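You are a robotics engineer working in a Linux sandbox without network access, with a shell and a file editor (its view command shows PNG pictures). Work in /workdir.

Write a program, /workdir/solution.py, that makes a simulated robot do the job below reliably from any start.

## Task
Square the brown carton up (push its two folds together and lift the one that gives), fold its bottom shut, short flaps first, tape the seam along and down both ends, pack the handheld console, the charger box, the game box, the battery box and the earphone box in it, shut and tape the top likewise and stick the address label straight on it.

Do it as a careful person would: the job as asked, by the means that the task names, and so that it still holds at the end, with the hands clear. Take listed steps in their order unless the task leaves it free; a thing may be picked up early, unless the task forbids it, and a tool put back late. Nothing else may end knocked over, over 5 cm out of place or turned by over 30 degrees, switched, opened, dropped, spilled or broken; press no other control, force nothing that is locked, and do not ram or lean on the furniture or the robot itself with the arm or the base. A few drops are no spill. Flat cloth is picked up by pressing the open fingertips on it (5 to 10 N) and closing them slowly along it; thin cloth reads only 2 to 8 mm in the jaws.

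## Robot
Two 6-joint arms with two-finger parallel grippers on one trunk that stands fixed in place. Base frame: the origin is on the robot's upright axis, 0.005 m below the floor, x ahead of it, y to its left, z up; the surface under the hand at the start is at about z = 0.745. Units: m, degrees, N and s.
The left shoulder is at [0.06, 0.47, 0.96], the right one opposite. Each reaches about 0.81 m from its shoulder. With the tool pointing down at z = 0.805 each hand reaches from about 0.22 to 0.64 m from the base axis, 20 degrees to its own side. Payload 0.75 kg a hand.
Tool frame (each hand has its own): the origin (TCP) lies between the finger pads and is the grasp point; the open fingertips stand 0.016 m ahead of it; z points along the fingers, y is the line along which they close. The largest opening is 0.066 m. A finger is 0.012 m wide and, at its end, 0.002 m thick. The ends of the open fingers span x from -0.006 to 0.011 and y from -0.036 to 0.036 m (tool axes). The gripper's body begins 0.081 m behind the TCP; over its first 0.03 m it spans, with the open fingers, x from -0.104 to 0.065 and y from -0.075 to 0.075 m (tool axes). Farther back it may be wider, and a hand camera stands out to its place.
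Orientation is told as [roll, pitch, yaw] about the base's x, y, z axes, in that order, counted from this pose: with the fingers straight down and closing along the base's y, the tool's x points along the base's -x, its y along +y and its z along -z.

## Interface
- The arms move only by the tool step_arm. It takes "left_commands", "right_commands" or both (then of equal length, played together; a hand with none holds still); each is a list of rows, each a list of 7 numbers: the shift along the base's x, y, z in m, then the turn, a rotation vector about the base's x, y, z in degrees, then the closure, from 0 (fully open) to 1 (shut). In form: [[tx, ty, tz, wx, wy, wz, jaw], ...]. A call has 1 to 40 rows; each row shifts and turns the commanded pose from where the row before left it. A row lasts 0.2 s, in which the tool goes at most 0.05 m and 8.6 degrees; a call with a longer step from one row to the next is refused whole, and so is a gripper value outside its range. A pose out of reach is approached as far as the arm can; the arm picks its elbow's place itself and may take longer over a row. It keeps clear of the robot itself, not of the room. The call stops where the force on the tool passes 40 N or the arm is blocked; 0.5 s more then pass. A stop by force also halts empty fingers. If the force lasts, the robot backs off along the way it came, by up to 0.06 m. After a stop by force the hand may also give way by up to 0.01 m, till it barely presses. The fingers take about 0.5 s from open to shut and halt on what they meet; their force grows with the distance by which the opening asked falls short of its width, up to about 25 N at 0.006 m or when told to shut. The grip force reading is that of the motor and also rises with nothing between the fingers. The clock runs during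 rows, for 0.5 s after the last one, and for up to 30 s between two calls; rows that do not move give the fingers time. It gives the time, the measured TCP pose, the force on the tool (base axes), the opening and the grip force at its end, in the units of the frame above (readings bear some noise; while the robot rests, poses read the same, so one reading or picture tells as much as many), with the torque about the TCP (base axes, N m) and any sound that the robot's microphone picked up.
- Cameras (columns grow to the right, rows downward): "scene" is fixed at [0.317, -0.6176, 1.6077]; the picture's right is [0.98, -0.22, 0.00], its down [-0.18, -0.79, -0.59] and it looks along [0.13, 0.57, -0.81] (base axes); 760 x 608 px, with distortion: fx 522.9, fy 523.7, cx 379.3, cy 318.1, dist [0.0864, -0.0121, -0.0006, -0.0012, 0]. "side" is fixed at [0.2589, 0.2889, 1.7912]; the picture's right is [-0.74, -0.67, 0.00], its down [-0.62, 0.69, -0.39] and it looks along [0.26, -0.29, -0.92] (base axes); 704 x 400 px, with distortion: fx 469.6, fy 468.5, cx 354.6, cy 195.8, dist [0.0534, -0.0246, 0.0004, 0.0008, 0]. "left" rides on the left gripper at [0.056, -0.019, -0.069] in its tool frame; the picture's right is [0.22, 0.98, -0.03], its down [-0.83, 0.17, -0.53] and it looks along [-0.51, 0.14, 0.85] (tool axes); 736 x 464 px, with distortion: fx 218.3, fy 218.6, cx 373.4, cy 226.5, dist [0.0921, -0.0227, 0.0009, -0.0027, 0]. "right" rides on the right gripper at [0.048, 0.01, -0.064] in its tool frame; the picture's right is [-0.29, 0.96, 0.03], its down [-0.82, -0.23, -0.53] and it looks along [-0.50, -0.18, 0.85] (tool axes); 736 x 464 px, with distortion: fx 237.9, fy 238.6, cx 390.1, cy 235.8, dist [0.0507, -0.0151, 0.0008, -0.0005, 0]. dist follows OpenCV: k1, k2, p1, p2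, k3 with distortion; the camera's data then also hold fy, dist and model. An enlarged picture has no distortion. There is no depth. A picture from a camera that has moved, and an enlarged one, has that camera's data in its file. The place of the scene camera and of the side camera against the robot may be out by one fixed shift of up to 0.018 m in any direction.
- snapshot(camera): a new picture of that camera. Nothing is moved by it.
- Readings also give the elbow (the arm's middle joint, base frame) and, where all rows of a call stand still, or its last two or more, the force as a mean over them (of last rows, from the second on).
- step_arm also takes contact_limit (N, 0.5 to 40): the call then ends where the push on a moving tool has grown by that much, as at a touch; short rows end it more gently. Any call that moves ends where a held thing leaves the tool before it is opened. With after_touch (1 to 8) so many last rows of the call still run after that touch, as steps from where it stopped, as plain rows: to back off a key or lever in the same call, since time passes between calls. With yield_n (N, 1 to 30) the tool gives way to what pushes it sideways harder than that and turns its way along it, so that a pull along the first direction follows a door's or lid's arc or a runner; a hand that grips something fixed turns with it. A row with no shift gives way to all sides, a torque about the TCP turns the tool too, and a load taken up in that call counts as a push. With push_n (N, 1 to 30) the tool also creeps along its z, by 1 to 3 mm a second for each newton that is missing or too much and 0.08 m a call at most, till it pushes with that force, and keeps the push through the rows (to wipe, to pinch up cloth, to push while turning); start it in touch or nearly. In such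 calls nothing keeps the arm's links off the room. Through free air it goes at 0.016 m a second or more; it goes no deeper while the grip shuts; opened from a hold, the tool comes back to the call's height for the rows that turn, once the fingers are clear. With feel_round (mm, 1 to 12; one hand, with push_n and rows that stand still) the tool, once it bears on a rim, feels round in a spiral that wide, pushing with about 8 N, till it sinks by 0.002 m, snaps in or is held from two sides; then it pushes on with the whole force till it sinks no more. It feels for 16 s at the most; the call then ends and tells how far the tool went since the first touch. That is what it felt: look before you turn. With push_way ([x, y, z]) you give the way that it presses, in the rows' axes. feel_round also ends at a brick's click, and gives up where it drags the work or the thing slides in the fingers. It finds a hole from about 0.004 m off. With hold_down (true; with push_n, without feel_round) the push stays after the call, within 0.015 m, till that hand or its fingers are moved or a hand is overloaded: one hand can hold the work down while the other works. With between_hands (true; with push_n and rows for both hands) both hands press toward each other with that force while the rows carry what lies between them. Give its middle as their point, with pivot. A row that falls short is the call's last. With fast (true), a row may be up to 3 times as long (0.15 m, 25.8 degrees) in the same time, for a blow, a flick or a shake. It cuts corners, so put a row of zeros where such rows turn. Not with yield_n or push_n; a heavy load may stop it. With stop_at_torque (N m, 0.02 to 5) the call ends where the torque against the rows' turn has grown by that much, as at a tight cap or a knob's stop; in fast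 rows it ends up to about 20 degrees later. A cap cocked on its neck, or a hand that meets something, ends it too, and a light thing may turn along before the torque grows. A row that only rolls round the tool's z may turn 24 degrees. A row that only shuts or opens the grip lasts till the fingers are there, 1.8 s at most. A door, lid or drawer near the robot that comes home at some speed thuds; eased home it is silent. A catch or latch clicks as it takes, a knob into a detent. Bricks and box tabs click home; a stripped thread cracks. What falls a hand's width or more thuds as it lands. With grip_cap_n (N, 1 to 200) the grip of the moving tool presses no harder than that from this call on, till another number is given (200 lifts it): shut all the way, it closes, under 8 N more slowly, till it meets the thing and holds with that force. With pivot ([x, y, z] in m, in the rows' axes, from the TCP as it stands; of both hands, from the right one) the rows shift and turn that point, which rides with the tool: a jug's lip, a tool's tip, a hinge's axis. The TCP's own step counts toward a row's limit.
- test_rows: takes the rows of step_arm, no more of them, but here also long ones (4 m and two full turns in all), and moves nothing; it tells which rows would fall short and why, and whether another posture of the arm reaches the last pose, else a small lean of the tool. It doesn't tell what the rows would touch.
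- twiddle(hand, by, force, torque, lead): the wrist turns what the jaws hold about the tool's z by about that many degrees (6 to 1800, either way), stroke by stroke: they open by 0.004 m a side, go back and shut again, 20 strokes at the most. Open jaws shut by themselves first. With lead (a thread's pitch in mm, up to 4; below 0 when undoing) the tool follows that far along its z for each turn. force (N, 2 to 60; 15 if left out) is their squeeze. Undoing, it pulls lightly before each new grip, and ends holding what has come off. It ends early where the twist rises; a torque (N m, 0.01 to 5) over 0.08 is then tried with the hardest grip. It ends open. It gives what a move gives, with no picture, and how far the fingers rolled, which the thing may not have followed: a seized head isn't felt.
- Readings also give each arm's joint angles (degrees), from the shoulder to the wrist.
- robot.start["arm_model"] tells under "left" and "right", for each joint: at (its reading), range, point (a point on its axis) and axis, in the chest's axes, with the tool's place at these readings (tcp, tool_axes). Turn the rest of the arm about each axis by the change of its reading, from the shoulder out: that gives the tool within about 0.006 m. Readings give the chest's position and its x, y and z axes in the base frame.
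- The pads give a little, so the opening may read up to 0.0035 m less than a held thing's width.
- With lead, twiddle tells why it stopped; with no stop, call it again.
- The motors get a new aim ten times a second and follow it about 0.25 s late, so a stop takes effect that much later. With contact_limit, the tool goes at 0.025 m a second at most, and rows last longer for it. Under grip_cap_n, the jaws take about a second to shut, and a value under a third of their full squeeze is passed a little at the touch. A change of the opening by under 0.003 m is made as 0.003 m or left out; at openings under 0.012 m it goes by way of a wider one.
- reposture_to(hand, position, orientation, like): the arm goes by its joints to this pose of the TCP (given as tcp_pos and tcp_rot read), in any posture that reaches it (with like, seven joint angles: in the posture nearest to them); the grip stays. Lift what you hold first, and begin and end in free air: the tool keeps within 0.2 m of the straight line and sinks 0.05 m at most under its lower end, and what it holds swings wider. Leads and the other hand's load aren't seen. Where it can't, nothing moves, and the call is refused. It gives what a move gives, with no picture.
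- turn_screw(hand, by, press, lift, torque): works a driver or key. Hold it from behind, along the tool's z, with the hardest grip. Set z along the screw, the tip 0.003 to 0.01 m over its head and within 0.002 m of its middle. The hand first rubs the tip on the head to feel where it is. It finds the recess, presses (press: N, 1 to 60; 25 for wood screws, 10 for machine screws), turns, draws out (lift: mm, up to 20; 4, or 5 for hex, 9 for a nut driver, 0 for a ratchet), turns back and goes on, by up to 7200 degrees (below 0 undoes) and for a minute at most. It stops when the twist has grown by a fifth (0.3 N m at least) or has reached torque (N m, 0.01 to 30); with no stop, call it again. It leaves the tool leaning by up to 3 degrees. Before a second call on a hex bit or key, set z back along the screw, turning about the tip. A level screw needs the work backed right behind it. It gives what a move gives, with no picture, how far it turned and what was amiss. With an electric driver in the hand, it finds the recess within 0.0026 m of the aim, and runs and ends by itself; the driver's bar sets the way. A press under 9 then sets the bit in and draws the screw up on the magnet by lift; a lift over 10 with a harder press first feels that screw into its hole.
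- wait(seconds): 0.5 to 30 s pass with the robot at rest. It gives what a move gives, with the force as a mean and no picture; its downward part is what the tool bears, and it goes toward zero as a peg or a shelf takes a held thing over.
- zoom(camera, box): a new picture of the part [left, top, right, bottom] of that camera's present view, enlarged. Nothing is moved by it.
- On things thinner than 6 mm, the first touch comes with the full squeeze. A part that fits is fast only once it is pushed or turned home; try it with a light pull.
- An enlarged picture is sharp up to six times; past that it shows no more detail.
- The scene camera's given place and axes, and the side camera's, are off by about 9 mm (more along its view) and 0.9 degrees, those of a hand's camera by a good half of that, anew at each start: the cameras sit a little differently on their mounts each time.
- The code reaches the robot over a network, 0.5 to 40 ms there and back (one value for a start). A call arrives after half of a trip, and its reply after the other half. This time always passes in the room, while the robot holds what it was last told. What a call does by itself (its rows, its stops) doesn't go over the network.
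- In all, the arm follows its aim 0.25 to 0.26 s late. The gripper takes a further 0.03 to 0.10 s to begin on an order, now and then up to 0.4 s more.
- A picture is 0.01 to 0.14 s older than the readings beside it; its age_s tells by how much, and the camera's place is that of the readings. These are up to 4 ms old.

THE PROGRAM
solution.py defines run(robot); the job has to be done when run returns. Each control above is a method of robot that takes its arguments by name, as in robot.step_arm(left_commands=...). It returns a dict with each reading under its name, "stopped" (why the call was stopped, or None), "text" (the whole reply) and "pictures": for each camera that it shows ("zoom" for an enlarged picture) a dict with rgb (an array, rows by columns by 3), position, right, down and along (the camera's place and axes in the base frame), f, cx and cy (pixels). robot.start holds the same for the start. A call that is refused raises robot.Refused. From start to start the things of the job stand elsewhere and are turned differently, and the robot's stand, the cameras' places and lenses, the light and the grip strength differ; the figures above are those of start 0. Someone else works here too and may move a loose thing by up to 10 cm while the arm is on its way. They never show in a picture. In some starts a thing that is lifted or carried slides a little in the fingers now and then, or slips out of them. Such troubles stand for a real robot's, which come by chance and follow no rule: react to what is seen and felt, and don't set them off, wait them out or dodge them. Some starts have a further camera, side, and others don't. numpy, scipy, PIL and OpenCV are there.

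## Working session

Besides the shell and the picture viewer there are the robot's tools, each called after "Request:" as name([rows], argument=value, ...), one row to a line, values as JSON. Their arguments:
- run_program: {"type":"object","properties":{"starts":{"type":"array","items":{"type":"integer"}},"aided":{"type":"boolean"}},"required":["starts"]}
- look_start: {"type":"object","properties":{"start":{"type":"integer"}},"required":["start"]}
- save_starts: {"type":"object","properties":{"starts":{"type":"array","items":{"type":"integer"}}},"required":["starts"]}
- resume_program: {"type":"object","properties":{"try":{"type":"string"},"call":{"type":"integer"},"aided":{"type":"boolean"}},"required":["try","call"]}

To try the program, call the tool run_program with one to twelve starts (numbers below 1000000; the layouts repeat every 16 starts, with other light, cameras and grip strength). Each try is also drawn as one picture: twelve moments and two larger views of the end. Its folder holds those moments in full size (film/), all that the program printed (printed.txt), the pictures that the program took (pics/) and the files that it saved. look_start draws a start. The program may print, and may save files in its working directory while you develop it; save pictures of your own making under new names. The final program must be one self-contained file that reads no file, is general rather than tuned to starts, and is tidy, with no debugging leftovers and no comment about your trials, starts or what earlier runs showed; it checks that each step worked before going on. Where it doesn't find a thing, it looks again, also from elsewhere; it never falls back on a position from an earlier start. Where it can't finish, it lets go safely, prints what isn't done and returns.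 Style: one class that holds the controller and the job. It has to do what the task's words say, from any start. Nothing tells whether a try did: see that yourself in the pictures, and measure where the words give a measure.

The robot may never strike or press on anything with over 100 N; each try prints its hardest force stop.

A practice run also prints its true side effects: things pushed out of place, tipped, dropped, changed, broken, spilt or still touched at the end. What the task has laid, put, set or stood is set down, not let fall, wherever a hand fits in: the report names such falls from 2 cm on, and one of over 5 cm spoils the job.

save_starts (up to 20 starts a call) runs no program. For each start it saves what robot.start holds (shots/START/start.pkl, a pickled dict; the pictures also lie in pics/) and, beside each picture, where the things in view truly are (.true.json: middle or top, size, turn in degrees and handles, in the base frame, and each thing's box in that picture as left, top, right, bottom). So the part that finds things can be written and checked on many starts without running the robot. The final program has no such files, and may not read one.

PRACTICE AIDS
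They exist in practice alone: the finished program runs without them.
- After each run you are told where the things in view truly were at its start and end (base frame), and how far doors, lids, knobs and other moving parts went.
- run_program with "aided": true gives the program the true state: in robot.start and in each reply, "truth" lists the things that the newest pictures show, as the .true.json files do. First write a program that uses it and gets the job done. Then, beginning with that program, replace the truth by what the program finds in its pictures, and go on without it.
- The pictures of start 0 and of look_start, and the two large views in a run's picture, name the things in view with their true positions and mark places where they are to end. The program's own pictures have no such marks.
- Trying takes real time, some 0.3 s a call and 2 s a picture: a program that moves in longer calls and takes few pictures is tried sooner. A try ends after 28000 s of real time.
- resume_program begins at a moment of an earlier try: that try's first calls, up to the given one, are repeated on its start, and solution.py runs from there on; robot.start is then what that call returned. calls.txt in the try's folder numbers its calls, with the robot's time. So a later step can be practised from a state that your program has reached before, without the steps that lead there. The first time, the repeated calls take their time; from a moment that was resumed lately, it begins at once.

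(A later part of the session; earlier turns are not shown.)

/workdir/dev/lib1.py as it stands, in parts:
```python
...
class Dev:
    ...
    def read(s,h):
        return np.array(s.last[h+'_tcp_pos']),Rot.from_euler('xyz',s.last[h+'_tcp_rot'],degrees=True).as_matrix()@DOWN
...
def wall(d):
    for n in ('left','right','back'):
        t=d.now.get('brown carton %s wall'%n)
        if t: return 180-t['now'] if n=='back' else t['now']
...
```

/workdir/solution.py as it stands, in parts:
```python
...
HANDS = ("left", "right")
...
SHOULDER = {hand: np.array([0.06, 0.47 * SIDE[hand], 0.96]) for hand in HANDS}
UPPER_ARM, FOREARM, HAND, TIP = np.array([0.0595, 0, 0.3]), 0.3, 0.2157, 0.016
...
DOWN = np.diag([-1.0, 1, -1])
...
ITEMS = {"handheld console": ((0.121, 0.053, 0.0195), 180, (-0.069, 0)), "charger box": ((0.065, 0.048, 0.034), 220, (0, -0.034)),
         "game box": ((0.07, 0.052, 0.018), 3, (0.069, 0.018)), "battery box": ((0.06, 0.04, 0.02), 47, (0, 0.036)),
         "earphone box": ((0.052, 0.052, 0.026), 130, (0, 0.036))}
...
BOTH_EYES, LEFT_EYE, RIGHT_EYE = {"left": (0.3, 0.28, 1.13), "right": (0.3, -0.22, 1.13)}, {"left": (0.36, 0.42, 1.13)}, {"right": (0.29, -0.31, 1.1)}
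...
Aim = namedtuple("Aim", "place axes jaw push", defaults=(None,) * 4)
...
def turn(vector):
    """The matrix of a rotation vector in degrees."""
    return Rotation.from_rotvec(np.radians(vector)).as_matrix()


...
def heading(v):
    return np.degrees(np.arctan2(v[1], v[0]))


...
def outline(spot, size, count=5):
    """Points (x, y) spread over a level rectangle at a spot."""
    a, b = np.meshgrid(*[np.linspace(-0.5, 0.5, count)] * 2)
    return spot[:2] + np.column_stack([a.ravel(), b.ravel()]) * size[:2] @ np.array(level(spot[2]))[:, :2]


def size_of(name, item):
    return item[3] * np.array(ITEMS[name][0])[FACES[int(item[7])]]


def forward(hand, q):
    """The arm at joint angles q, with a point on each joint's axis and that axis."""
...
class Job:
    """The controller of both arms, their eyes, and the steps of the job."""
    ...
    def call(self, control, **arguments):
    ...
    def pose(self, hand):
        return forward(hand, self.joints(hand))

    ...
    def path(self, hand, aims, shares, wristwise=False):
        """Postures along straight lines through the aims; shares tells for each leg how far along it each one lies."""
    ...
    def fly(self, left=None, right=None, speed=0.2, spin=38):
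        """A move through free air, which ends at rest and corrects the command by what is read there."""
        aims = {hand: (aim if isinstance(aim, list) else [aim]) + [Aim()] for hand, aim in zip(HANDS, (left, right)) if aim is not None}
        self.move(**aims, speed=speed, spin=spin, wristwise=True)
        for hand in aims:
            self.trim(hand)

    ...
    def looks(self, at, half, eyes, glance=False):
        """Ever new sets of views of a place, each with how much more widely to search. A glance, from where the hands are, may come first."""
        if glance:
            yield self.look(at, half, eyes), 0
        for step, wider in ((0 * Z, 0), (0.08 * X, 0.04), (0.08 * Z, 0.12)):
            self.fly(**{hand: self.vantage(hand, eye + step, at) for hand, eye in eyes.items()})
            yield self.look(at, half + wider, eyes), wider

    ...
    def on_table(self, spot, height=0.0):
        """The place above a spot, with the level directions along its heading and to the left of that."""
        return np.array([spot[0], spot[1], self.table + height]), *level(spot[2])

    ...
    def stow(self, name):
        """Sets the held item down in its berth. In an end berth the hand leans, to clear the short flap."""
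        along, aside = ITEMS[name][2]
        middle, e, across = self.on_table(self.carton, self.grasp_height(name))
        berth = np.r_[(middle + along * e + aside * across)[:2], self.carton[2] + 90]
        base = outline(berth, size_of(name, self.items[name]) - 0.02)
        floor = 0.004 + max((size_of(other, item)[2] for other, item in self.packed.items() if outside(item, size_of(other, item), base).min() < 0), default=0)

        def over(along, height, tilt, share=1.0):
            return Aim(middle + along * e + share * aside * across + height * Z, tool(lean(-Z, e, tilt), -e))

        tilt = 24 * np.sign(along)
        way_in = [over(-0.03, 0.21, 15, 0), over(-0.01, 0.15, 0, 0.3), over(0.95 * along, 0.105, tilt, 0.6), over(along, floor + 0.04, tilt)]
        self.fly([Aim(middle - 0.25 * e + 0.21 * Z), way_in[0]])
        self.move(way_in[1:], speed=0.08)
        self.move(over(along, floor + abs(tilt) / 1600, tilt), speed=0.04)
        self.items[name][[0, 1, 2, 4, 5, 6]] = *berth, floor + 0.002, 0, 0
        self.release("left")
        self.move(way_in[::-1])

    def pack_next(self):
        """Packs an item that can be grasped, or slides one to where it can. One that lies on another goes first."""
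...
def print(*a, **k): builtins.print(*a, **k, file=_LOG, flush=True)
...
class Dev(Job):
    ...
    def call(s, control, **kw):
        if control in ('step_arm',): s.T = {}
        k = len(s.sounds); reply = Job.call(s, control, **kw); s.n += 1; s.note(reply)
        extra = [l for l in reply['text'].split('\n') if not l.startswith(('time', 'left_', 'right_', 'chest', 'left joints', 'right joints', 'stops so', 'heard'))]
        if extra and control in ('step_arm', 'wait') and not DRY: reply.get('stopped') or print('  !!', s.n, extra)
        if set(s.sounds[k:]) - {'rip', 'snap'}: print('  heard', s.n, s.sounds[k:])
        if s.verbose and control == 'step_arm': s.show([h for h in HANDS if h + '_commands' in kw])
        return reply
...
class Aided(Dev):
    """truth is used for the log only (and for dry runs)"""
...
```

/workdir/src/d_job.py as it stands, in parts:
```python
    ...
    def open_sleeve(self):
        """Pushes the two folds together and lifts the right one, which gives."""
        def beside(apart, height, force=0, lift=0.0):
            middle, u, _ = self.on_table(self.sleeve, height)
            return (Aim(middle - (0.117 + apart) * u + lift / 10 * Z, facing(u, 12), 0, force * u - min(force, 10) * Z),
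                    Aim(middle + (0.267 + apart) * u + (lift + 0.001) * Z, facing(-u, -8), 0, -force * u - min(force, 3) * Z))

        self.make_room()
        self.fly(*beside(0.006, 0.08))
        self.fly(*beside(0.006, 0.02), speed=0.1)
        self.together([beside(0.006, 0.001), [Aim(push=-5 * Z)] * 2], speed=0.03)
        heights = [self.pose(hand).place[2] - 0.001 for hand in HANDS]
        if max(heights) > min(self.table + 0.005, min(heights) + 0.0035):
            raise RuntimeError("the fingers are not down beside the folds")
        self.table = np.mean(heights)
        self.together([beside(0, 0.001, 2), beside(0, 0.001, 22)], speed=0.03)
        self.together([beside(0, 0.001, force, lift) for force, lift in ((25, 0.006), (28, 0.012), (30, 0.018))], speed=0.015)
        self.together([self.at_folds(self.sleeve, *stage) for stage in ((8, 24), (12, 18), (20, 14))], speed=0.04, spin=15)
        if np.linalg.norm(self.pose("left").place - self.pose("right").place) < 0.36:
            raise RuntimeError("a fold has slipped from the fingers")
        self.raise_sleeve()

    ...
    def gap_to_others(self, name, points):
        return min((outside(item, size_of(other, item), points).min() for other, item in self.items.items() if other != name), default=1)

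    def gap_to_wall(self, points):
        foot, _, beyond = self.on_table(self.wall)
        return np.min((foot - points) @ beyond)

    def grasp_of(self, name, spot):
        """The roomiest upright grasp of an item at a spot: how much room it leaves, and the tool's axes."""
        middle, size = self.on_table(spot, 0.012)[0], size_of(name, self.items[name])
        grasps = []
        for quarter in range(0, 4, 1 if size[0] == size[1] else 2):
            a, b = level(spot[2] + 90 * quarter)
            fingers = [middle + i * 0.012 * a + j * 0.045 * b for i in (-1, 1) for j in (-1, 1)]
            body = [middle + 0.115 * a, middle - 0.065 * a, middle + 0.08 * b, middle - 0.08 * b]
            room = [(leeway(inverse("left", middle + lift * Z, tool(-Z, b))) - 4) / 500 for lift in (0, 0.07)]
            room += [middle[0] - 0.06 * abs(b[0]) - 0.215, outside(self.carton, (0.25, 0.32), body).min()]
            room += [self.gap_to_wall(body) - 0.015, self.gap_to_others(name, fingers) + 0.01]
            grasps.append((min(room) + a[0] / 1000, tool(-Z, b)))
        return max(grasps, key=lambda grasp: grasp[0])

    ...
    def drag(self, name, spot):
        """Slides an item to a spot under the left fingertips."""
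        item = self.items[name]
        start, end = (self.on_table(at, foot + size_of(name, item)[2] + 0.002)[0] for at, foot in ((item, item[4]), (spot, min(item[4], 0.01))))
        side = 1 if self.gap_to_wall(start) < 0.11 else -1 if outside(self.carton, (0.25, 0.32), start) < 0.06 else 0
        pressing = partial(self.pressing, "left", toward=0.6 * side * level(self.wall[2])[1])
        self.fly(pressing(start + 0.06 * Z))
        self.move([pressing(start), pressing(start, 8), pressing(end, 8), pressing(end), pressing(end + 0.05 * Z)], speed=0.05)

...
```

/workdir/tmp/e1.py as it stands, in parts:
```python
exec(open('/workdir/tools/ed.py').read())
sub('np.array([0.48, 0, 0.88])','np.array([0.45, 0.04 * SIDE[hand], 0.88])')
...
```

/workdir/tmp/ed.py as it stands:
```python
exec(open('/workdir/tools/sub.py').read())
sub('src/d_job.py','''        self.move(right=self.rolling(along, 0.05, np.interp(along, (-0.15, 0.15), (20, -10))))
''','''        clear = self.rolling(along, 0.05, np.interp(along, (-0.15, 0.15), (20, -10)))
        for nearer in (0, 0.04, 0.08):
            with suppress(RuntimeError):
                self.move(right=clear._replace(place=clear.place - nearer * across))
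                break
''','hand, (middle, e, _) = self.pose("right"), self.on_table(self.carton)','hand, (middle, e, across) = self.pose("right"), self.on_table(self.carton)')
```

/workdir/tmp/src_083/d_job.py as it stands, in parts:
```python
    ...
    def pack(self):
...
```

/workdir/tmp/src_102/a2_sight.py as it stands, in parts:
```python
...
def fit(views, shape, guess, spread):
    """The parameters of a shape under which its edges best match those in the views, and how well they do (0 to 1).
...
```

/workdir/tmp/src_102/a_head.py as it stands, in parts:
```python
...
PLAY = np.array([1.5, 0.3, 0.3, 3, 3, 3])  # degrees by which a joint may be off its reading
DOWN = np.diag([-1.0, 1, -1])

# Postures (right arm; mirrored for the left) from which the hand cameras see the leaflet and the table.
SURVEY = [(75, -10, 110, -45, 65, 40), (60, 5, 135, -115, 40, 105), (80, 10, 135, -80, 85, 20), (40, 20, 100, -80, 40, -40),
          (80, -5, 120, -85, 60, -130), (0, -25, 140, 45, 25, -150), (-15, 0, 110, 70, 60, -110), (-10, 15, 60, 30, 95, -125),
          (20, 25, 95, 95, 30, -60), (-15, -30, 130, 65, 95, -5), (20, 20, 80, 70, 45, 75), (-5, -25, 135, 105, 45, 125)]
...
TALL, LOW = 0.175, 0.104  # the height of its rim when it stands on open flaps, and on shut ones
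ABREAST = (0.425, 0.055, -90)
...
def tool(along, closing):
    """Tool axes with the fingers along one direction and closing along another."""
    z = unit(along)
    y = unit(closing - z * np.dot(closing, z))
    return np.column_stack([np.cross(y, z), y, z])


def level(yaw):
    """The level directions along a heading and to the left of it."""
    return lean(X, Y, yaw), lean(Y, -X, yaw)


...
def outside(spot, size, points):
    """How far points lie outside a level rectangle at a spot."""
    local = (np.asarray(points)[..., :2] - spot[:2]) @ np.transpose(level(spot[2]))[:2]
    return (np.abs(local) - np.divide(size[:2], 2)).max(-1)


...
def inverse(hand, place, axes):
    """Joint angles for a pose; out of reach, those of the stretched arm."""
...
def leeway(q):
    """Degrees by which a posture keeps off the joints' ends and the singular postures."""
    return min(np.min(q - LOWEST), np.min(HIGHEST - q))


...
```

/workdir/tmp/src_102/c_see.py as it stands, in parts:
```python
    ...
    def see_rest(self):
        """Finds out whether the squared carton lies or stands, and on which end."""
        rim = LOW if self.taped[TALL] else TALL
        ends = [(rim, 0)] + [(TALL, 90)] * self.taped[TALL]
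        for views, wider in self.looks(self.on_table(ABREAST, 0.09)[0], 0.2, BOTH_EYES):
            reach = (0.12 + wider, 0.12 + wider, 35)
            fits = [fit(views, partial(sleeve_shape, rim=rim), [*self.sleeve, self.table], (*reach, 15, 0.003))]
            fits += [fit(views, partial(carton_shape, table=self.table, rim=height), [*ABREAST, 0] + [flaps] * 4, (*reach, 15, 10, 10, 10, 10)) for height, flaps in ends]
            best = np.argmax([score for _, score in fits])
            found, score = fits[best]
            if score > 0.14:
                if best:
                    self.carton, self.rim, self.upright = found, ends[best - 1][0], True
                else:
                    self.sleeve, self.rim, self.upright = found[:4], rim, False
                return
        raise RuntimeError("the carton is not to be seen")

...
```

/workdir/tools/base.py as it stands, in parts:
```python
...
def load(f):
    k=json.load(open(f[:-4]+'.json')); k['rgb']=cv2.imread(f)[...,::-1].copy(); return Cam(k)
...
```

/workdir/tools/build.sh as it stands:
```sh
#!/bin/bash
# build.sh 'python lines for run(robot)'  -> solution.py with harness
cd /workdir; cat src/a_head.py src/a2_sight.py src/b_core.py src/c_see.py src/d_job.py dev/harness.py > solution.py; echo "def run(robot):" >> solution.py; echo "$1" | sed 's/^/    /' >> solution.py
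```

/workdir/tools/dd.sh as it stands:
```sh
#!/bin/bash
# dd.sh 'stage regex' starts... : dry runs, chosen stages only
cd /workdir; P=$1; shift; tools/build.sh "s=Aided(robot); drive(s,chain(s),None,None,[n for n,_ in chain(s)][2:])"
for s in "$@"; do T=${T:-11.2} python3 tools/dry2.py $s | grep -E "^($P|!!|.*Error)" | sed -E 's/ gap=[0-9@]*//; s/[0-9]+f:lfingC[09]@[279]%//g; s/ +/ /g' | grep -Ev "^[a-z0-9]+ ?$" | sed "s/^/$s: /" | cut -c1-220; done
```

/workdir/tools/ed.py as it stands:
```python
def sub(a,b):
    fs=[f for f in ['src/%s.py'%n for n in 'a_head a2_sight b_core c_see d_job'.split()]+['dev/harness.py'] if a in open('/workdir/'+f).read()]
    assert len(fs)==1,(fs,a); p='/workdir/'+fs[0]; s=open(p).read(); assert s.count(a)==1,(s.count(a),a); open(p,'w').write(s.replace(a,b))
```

```bash
cd /workdir && cat > tmp/e.py <<'EOF'
exec(open('/workdir/tools/ed.py').read())
sub('''DOWN = np.diag([-1.0, 1, -1])
''','''DOWN = np.diag([-1.0, 1, -1])
HULL = np.array([(x, side * y, -back) for side in (-1, 1)  # the corners of the open hand, in the tool's axes
                 for x, y, back in ((0, 0.036, 0), (0.02, 0.062, 0.07), (0.02, 0.076, 0.09), (0.065, 0.02, 0.09), (-0.113, 0.025, 0.11))])
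BENCH = (0.205, 0.835)  # the robot's own bench: no part of a hand may be both nearer and lower
''')
sub('''    def grasp_of(self, name, spot):''','''    def room_for(self, place, axes):
        """By how much the left hand at a pose keeps off its joints' ends, the bench, the wall and the open carton."""
        hull = place + HULL @ axes.T
        joints = min(leeway(inverse("left", place + lift * Z, axes)) for lift in (0, 0.07))
        return min((joints - 4) / 500, (hull[:, ::2] - BENCH).max(1).min(), self.gap_to_wall(hull) - 0.015, outside(self.carton, (0.25, 0.32), hull).min())

    def grasp_of(self, name, spot):''')
sub('''            body = [middle + 0.115 * a, middle - 0.065 * a, middle + 0.08 * b, middle - 0.08 * b]
            room = [(leeway(inverse("left", middle + lift * Z, tool(-Z, b))) - 4) / 500 for lift in (0, 0.07)]
            room += [middle[0] - 0.06 * abs(b[0]) - 0.215, outside(self.carton, (0.25, 0.32), body).min()]
            room += [self.gap_to_wall(body) - 0.015, self.gap_to_others(name, fingers) + 0.01]
            grasps.append((min(room) + a[0] / 1000, tool(-Z, b)))
''','''            grasps.append((min(self.room_for(middle, tool(-Z, b)), self.gap_to_others(name, fingers) + 0.01) + a[0] / 1000, tool(-Z, b)))
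''')
sub('''        side = 1 if self.gap_to_wall(start) < 0.11 else -1 if outside(self.carton, (0.25, 0.32), start) < 0.06 else 0
        pressing = partial(self.pressing, "left", toward=0.6 * side * level(self.wall[2])[1])
''','''        leanings = [partial(self.pressing, "left", toward=far * level(way)[0]) for far in (0, 0.2, 0.4, 0.6) for way in (0, 45, -45, 90, -90)]
        pressing = max(leanings, key=lambda aim: min(0.01, *[self.room_for(*aim(at - 0.012 * Z)[:2]) for at in (start, end)]))
''')
sub('''"""Slides an item to a spot under the left fingertips."""''','''"""Slides an item to a spot under the left fingertips, which lean no more than the room needs."""''')
sub('''        """Finds out whether the squared carton lies or stands, and on which end."""
        rim = LOW if self.taped[TALL] else TALL
        ends = [(rim, 0)] + [(TALL, 90)] * self.taped[TALL]
''','''        """Finds out whether the squared carton lies or stands, after a try to lay it down or to stand it up."""
        rim = LOW if self.taped[TALL] else TALL
        height, flaps = (TALL, 90) if self.upright else (rim, 0)
''')
t=open('/workdir/src/c_see.py').read()
a=t.index('            fits = [fit(views, partial(sleeve_shape, rim=rim)'); b=t.index('        raise RuntimeError("the carton is not to be seen")')
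t=t[:a]+'''            sleeve, lying = fit(views, partial(sleeve_shape, rim=rim), [*self.sleeve, self.table], (*reach, 15, 0.003))
            carton, standing = fit(views, partial(carton_shape, table=self.table, rim=height), [*ABREAST, 0] + [flaps] * 4, (*reach, 15, 10, 10, 10, 10))
            if standing > max(lying, 0.14):
                self.carton, self.rim, self.upright = carton, height, True
                return
            if lying > 0.14:
                self.sleeve, self.rim, self.upright = sleeve[:4], rim, False
                return
'''+t[b:]
open('/workdir/src/c_see.py','w').write(t)
sub("((25, 0.006), (28, 0.012), (30, 0.018))","((25, 0.006), (28, 0.012), (29, 0.017), (20, 0.019))")
sub("((8, 24), (12, 18), (20, 14))","((10, 17), (14, 15), (20, 13))")
EOF
python3 tmp/e.py; grep -hE '^  (lies|stands)' runs/09[57]*/log.txt runs/10[24]*/log.txt runs/08[79]*/log.txt | sed -E 's/^  (.).*\[([^]]*)\] #.*/\1\2/; s/0\.//g; s/ //g' | tr '\n' ' '; echo; tools/dd.sh nothing; for s in 0 1 2 3 4 5 6 7 8 9 10 11 12 13 14 15; do (mkdir -p tmp/d$s; T=11.2 python3 tools/dry2.py $s | grep -E '^(pack|!!|.*Error)' | sed -E 's/ gap=[0-9@]*//; s/ +/ /g' | sed "s/^/$s: /" | cut -c1-200); done
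```

```text
s1,19 l17,11,09 s09,19,18 s08,19 s1,26 l2,11,08 s11,23,21 s1,2 s09,27 s11,24 l18,09,07 s14,26,19 s07,19 l21,11,11 s08,22,18 s1,21 l2,16,15 s12,21,17 s1,27 l27,13,12 s15,26,22 s1,21 l21,09,09 s12,22,18 s1,22 l22,1,08 s12,24,23 s11,25 l24,1,11 s15,26,23 s12,17 l18,1,08 s13,19,17 s1,28 l24,11,08 s11,29,24 s09,21 l27,12,1 s13,22,2 s13,19 l25,11,1 s13,24,2 s1,21 l23,11,11 s14,22,19 s1,23 l22,15,09 s11,22,19 s09,22 l19,08,07 s13,23,21 s1,3 l26,13,1 s11,3,22 s1,26 l25,15,09 s12,26,27 s13,26,21 s11,23 l21,1,1 s14,21,16 s09,27 l26,13,09 s12,29,23 s1,3 l24,12,1 s12,27,23 s09,22 l28,11,13 s12,22,19 s07,23 l24,1,09 s09,21,2 s11,22 l27,08,11 s12,24,2 s1,17 s15,18 l19,09,1 s17,18,16 s11,23 l21,1,1 s11,24,21 s11,23 l18,09,09 s14,29,21 s12,26 l22,1,1 s14,26,19 s11,25 l24,09,08 s13,25,18 
0: pack lq3=35@155 llim=5@154
1: pack lq3=44@190 llim=7@172
2: !! pack 148 the left hand cannot get to [0.42 0.08 0.96]
2: pack lq3=44@206 llim=-1@148
3: pack lq3=43@200 llim=8@187
4: pack lq3=43@190 llim=8@171
5: pack lq3=44@181 llim=8@166
6: pack lq3=44@175 llim=7@162
7: pack lq3=44@203 llim=7@181
8: pack lq3=43@178 llim=8@165
9: pack lq3=44@181 llim=7@165
10: pack lq3=44@190 llim=7@177
11: pack lq3=45@197 llim=7@182
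12: pack lq3=44@203 lq5=21@196 llim=6@175 lz=3@175
13: pack lq3=44@190 llim=8@175
14: pack lq3=44@206 llim=7@185
15: pack lq3=44@181 llim=8@166
```

```bash
cd /workdir && cat tools/dry2.py | head -70; python3 tools/dry2.py 2 calls | grep -B12 '^!!' | cut -c1-200
```

```text
"""kinematic dry run of solution.py (new structure): dry2.py start ; prints per stage the tightest figures"""
import sys,os,glob,runpy,pickle,json,numpy as np
os.environ['DRY']='1'; os.chdir('/workdir/tmp'); G={'__name__':'sol'}; exec(compile(open('/workdir/solution.py').read(),'/workdir/solution.py','exec'),G); globals().update({k:v for k,v in G.items() if k not in('print','__name__')})
st=pickle.load(open(f'/workdir/shots/{sys.argv[1]}/start.pkl','rb'))
T={t['name']:t for f in glob.glob(f'/workdir/shots/{sys.argv[1]}/pics/*.true.json') for t in json.load(open(f))['things']}
box=lambda x,y,z:[[a,b,-c] for a in np.linspace(*x,3) for b in np.linspace(*y,5) for c in z]
BODY=np.array(box((-.02,.02),(-.076,.076),(.095,.115))+box((.045,.065),(-.02,.02),(.09,.11))+box((-.113,-.06),(-.025,.025),(.11,.155))+box((-.03,.03),(-.03,.03),(.15,.2,.25)))
S={}; J=[]
class R:
    class Refused(Exception): pass
    t=0; start=dict(st,truth=list(T.values()))
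    def out(s):
        o=dict(st,truth=list(T.values()),time=s.t,pictures=dict(st['pictures'],zoom=st['pictures']['scene']))
        for h in HANDS:
            if J:
                j=J[0]; a=forward(h,j.goal[h]-j.offset[h]); o[h+'_tcp_pos']=a.place-TIP*a.axes[:,2]; o[h+'_tcp_rot']=Rotation.from_matrix(a.axes@DOWN).as_euler('xyz',degrees=True); o[h+'_width']=getattr(j,'expect',0) or .066*(1-j.jaw[h])
        return o
    def step_arm(s,**k): s.t+=.2*max(len(v) for v in k.values() if isinstance(v,list))+.5; return s.out()
    def __getattr__(s,n): return lambda **k:s.out()
play=Job.play
def fingers(w): return np.array([[x*(.005+.32*t),s*(w/2+y),-t] for t in np.linspace(0,.08,9) for x in(-1,1) for s in(-1,1) for y in(.09*t,.002+.4*t)])
def gap(P,Q):
    o,a,b=Q[:,0],Q[:,1]-Q[:,0],Q[:,3]-Q[:,0]; D=P[:,None]-o; c=lambda v:np.clip((D*v).sum(-1)/np.maximum((v*v).sum(-1),1e-9),0,1)[...,None]*v
    d=np.linalg.norm(D-c(a)-c(b),axis=-1); return d.min()
def shoulder(j,h,q,push):
    a=forward(h,q); return (own_weight(a)-jacobian(a)[:,:3]@(push+j.load[h]*Z))[1]
def things(j):
    o={}
    if j.table is None: return o
    o['C']=(sleeve_shape(np.r_[j.sleeve,j.table][None],j.rim) if not j.upright else carton_shape(j.carton[None],j.table,j.rim))[1][0]
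    o['F']=rigid_shape(feeder_body(),j.label[None])[1][0][1:]
    if not j.load['right']: o['G']=rigid_shape(gun_body(),j.gun[None])[1][0]
    I=[item_shape(it[None],n,j.table)[1][0] for n,it in j.items.items() if n not in j.packed]
    if I and j.stage!='pack': o['I']=np.vstack(I)
    return o
def spy(j,paths,*a,**k):
    J[:]=[j]; d=S.setdefault(j.stage,{})
    def low(k,v):
        if k not in d or v<d[k][0]: d[k]=(round(float(v)),j.n+1)
    O=things(j); flying=any(f.name=='fly' for f in traceback.extract_stack()); near={}
    for h,p in paths.items():
        qs=[j.goal[h]]+[s[0] for s in p]
        for i in range(len(p)):
            for f in (.33,.67,1):
                A=forward(h,qs[i]+f*(qs[i+1]-qs[i]))
                for part,pts in [('body',BODY)]+[('fing',fingers(.066*(1-p[i][1])))]*flying:
                    for n,Q in O.items(): k_=h[0]+part+n; near[k_]=min(near.get(k_,(1e9,)),(round(1e3*gap(A.place+pts@A.axes.T,Q)),round(100*(i+f)/len(p))))
    near={n:v for n,v in near.items() if v[0]<int(os.environ.get('GAP',12)) and not (n.endswith('C') and j.stage[:4] in('shor','pack','spla','long','slid') and not os.environ.get('ALL'))}
    for h,p in paths.items():
        qs=[j.goal[h]]+[s[0] for s in p]; Ts=[(shoulder(j,h,s[0],s[2]),round(100*(i+1)/len(p))) for i,s in enumerate(p) if s[0][1]<qs[i][1]-.02]
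        if Ts and max(Ts)[0]>float(os.environ.get('T',10.4)): near[h[0]+'T']=(10*max(Ts)[0],max(Ts)[1])
    if near: d.setdefault('near',[]).append('%d%s:'%(j.n+1,'f'*flying)+','.join('%s%d@%d%%'%(n,*v) for n,v in near.items()))
    for i in range(max(map(len,paths.values()))):
        P={}
        for h in HANDS:
            q=paths[h][min(i,len(paths[h])-1)][0] if h in paths else j.goal[h]; A=forward(h,q); P[h]=A.place+BODY@A.axes.T
            low(h[0]+'q3',q[2]); low(h[0]+'q5',q[4]); low(h[0]+'lim',min((q-LOWEST)[[0,1,3,5]].min(),(HIGHEST-q).min())); low(h[0]+'z',1e3*(P[h][:,2]-np.where(P[h][:,0]<.205,.833,j.table or .74)).min())
        low('gap',1e3*np.linalg.norm(P['left'][:,None]-P['right'],axis=2).min())
    if str(j.n+1) in sys.argv[2:]:
        for h,p in paths.items():
            for s in p[::max(1,len(p)//8)]+p[-1:]: print(j.n+1,h,s[0].round().astype(int),forward(h,s[0]).place.round(3),forward(h,s[0]).wrist.round(3))
    try: play(j,paths,*a,**k)
    except RuntimeError as e:
        print('!!',j.stage,j.n+1,e)
        for h,p in paths.items():
            if h in str(e): print(np.round([j.goal[h]]+[s[0] for s in p][::max(1,len(p)//8)]+[p[-1][0]]).astype(int).tolist())
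            j.goal[h],j.jaw[h],j.push[h]=p[-1]
        j.call('wait')
Job.play=spy; Dev.save=lambda s,t:None
rb=R(); run(rb)
!! pack 148 the left hand cannot get to [0.42 0.08 0.96]
```

```bash
cd /workdir && python3 tools/dry2.py 2 148 | grep -E -A1 '^(148|!!)' | cut -c1-330; python3 tools/dry2.py 9 165 | grep -E '^165' | cut -c1-100
```

```text
148 left [  -3   34   78    0   69 -154] [0.552 0.446 0.844] [0.556 0.446 1.06 ]
148 left [ -12   21   88    0   73 -164] [0.488 0.376 0.903] [0.497 0.374 1.118]
148 left [ -24   10   94    0   77 -174] [0.425 0.305 0.962] [0.425 0.305 1.177]
148 left [ -28   12   91   -2   76 -154] [0.425 0.272 0.961] [0.424 0.279 1.177]
148 left [ -31   14   88   -3   76 -134] [0.425 0.239 0.962] [0.424 0.254 1.177]
148 left [ -33   16   84   -5   76 -114] [0.425 0.206 0.962] [0.424 0.229 1.176]
148 left [-36  19  80  -7  76 -94] [0.425 0.173 0.962] [0.424 0.205 1.175]
148 left [-38  22  76  -9  75 -74] [0.425 0.14  0.962] [0.425 0.18  1.173]
148 left [-41  26  71 -10  75 -53] [0.425 0.107 0.962] [0.425 0.156 1.171]
148 left [-42  28  67 -11  75 -40] [0.425 0.085 0.962] [0.425 0.141 1.17 ]
148 left [-42  28  67 -11  75 -40] [0.425 0.085 0.962] [0.425 0.141 1.17 ]
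!! pack 148 the left hand cannot get to [0.42 0.08 0.96]
[[0, 39, 73, 0, 68, -150], [-3, 34, 78, 0, 69, -154], [-12, 21, 88, 0, 73, -164], [-24, 10, 94, 0, 77, -174], [-28, 12, 91, -2, 76, -154], [-31, 14, 88, -3, 76, -134], [-33, 16, 84, -5, 76, -114], [-36, 19, 80, -7, 76, -94], [-38, 22, 76, -9, 75, -74], [-41, 26, 71, -10, 75, -53], [-42, 28, 67, -11, 75, -40], [-42, 28, 67, -11, 
165 left [-46  58  46   0  76 -46] [0.461 0.055 0.783] [0.461 0.055 0.998]
165 left [-46  58  46   0  75 -46] [0.461 0.055 0.775] [0.461 0.055 0.99 ]
165 left [-46  59  46   0  74 -46] [0.461 0.055 0.767] [0.461 0.055 0.982]
165 left [-46  60  47   0  74 -46] [0.461 0.055 0.758] [0.461 0.055 0.974]
165 left [-46  61  47   0  73 -46] [0.461 0.055 0.75 ] [0.461 0.055 0.966]
165 left [-46  61  47   0  73 -46] [0.461 0.055 0.75 ] [0.461 0.055 0.966]
```

```bash
cd /workdir && cat > tmp/e.py <<'EOF'
exec(open('/workdir/tools/ed.py').read())
sub('''        self.fly([Aim(middle - 0.25 * e + 0.21 * Z), way_in[0]])
''','''        beside = middle - 0.25 * e + 0.21 * Z
        swing = heading(beside - SHOULDER["left"]) - self.goal["left"][0]
        self.fly([Aim(beside, turn(swing * Z) @ self.pose("left").axes), way_in[0]])
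''')
sub('''        height, flaps = (TALL, 90) if self.upright else (rim, 0)
''','''        height, flaps, doubt = (TALL, 90, 0.03) if self.upright else (rim, 0, -0.03)
''')
sub("if standing > max(lying, 0.14):","if standing > max(lying + doubt, 0.14):")
EOF
python3 tmp/e.py; cat tools/job.py; cat > tools/mc.py <<'EOF'
"""mc.py N seed : kinematic Monte Carlo of pack_next with moved items"""
import sys,os,glob,pickle,numpy as np
os.environ['DRY']='1'; os.chdir('/workdir/tmp'); G={'__name__':'sol'}; exec(compile(open('/workdir/solution.py').read(),'/workdir/solution.py','exec'),G); globals().update({k:v for k,v in G.items() if k not in('print','__name__')})
st=pickle.load(open('/workdir/shots/0/start.pkl','rb')); J=[]
class R:
    start=st
    def __getattr__(s,n):
        def out(**k):
            o=dict(st,pictures=dict(st['pictures'],zoom=st['pictures']['scene'])); j=J[0]
            for h in HANDS:
                a=forward(h,j.goal[h]-j.offset[h]); o[h+'_tcp_pos']=a.place-TIP*a.axes[:,2]; o[h+'_tcp_rot']=Rotation.from_matrix(a.axes@DOWN).as_euler('xyz',degrees=True); o[h+'_width']=getattr(j,'expect',0) or .066*(1-j.jaw[h])
            return o
        return out
runs={int(f.split('start')[1].split('/')[0])%16:f[14:-4] for f in sorted(glob.glob('/workdir/runs/*/pack.pkl')) if f[14:17]>='089' and os.path.exists(f[:-8]+'table.pkl')}
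play=Job.play; L={}
def spy(j,paths):
    qs=[j.goal['left']]+[p[0] for p in paths.get('left',[])]; who=[f.name for f in traceback.extract_stack() if f.name in('drag','pick','stow','looks','see_items')][0]
    for q,p in zip(qs[1:],paths.get('left',[])):
        a=forward('left',q); H=a.place+p[2]*.0014+HULL@a.axes.T
        for k,v in (('bench',(H[:,::2]-(.205,.83)).max(1).min()),('wall',j.gap_to_wall(H)),('arm',j.gap_to_wall(np.array([a.wrist,a.elbow]))-.04)):
            if v<L.get(k,(0.002,))[0]: L[k]=(round(v,3),who)
    play(j,paths)
Job.play=spy; rng=np.random.default_rng(int(sys.argv[2])); bad=0; nd=[]
for n in range(int(sys.argv[1])):
    lay=list(runs)[rng.integers(len(runs))]; j=Aided(R(),runs[lay]); J[:]=[j]; j.call('wait'); name=list(ITEMS)[rng.integers(5)]; it=j.items[name]
    if j.__dict__.get('wall') is None: continue
    it[:2]+=rng.uniform(0,.1)*level(rng.uniform(0,360))[0][:2]; it[2]=rng.uniform(-90,90); j.items={name:it}
    if j.gap_to_wall(np.c_[outline(it,size_of(name,it)),np.zeros(25)])<0.005 or it[0]<.22: continue
    L.clear(); p0=it[:3].copy(); err=''
    try:
        for k in range(5):
            j.pack_next(); next(j.looks(j.on_table(j.carton,.1)[0],.2,BOTH_EYES))
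            if j.packed: break
        else: err='stuck'
    except RuntimeError as e: err=str(e)+' '+[f.name for f in traceback.extract_tb(sys.exc_info()[2])][-4]
    nd.append(k)
    if err or L: bad+=1; print(lay,name[:4],p0.round(3),'wall %.3f'%j.gap_to_wall(np.r_[p0[:2],0]),k,err,{k:(float(v[0]),v[1]) for k,v in L.items()})
print(sorted(runs),bad,len(nd),np.bincount(nd))
EOF
tools/dd.sh nothing; time python3 tools/mc.py 250 1 | cut -c1-170 | tail -40
```

```text
"""exec: job('RUN/stage') gives an offline Job"""
import pickle
exec(''.join(open('/workdir/src/%s.py'%n).read() for n in 'a_head a2_sight b_core c_see d_job'.split()))
np.set_printoptions(precision=3,suppress=True,linewidth=220)
def job(n): j=Job.__new__(Job); j.__dict__.update(pickle.load(open('/workdir/runs/%s.pkl'%n,'rb'))); return j
box=lambda x,y,z:[[a,b,-c] for a in np.linspace(*x,3) for b in np.linspace(*y,9) for c in z]
BODY=np.array(box((-.02,.02),(-.076,.076),(.095,.115))+box((.045,.065),(-.02,.02),(.09,.11))+box((-.113,-.06),(-.025,.025),(.11,.155))+box((-.03,.03),(-.03,.03),(.15,.2,.25)))
def gap(P,Q):
    o,a,b=Q[:,0],Q[:,1]-Q[:,0],Q[:,3]-Q[:,0]; D=P[:,None]-o; c=lambda v:np.clip((D*v).sum(-1)/np.maximum((v*v).sum(-1),1e-9),0,1)[...,None]*v
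    return np.linalg.norm(D-c(a)-c(b),axis=-1).min()
4 earp [  0.783   0.308 -81.093] wall 0.208 0 the left hand cannot get to [0.74 0.32 0.83] move {}
12 earp [  0.23    0.455 -50.696] wall 0.240 0  {'bench': (0.001, 'pick')}
0 earp [ 0.795  0.342 -9.737] wall 0.156 0 the left hand cannot get to [0.75 0.36 0.84] move {}
12 batt [ 0.246  0.651 27.34 ] wall 0.049 1  {'wall': (-0.012, 'drag'), 'bench': (-0.016, 'drag')}
12 earp [  0.225   0.565 -48.941] wall 0.131 1  {'bench': (0.002, 'drag')}
[0, 1, 2, 3, 4, 5, 6, 7, 8, 9, 10, 11, 12, 14, 15] 5 235 [164  71]
real	0m24.751s
user	0m23.967s
sys	0m0.252s
```

```bash
cd /workdir; tools/dd.sh 'open|flip' 8 2
```

```text
8: open lz=46@15 rq3=51@15
8: flip 92:rbodyC1@83% 98:rbodyG6@78% lq5=19@104 lz=39@101
2: open lz=46@12
2: flip 99:rbodyC0@66% lq5=19@111 lz=38@110
```

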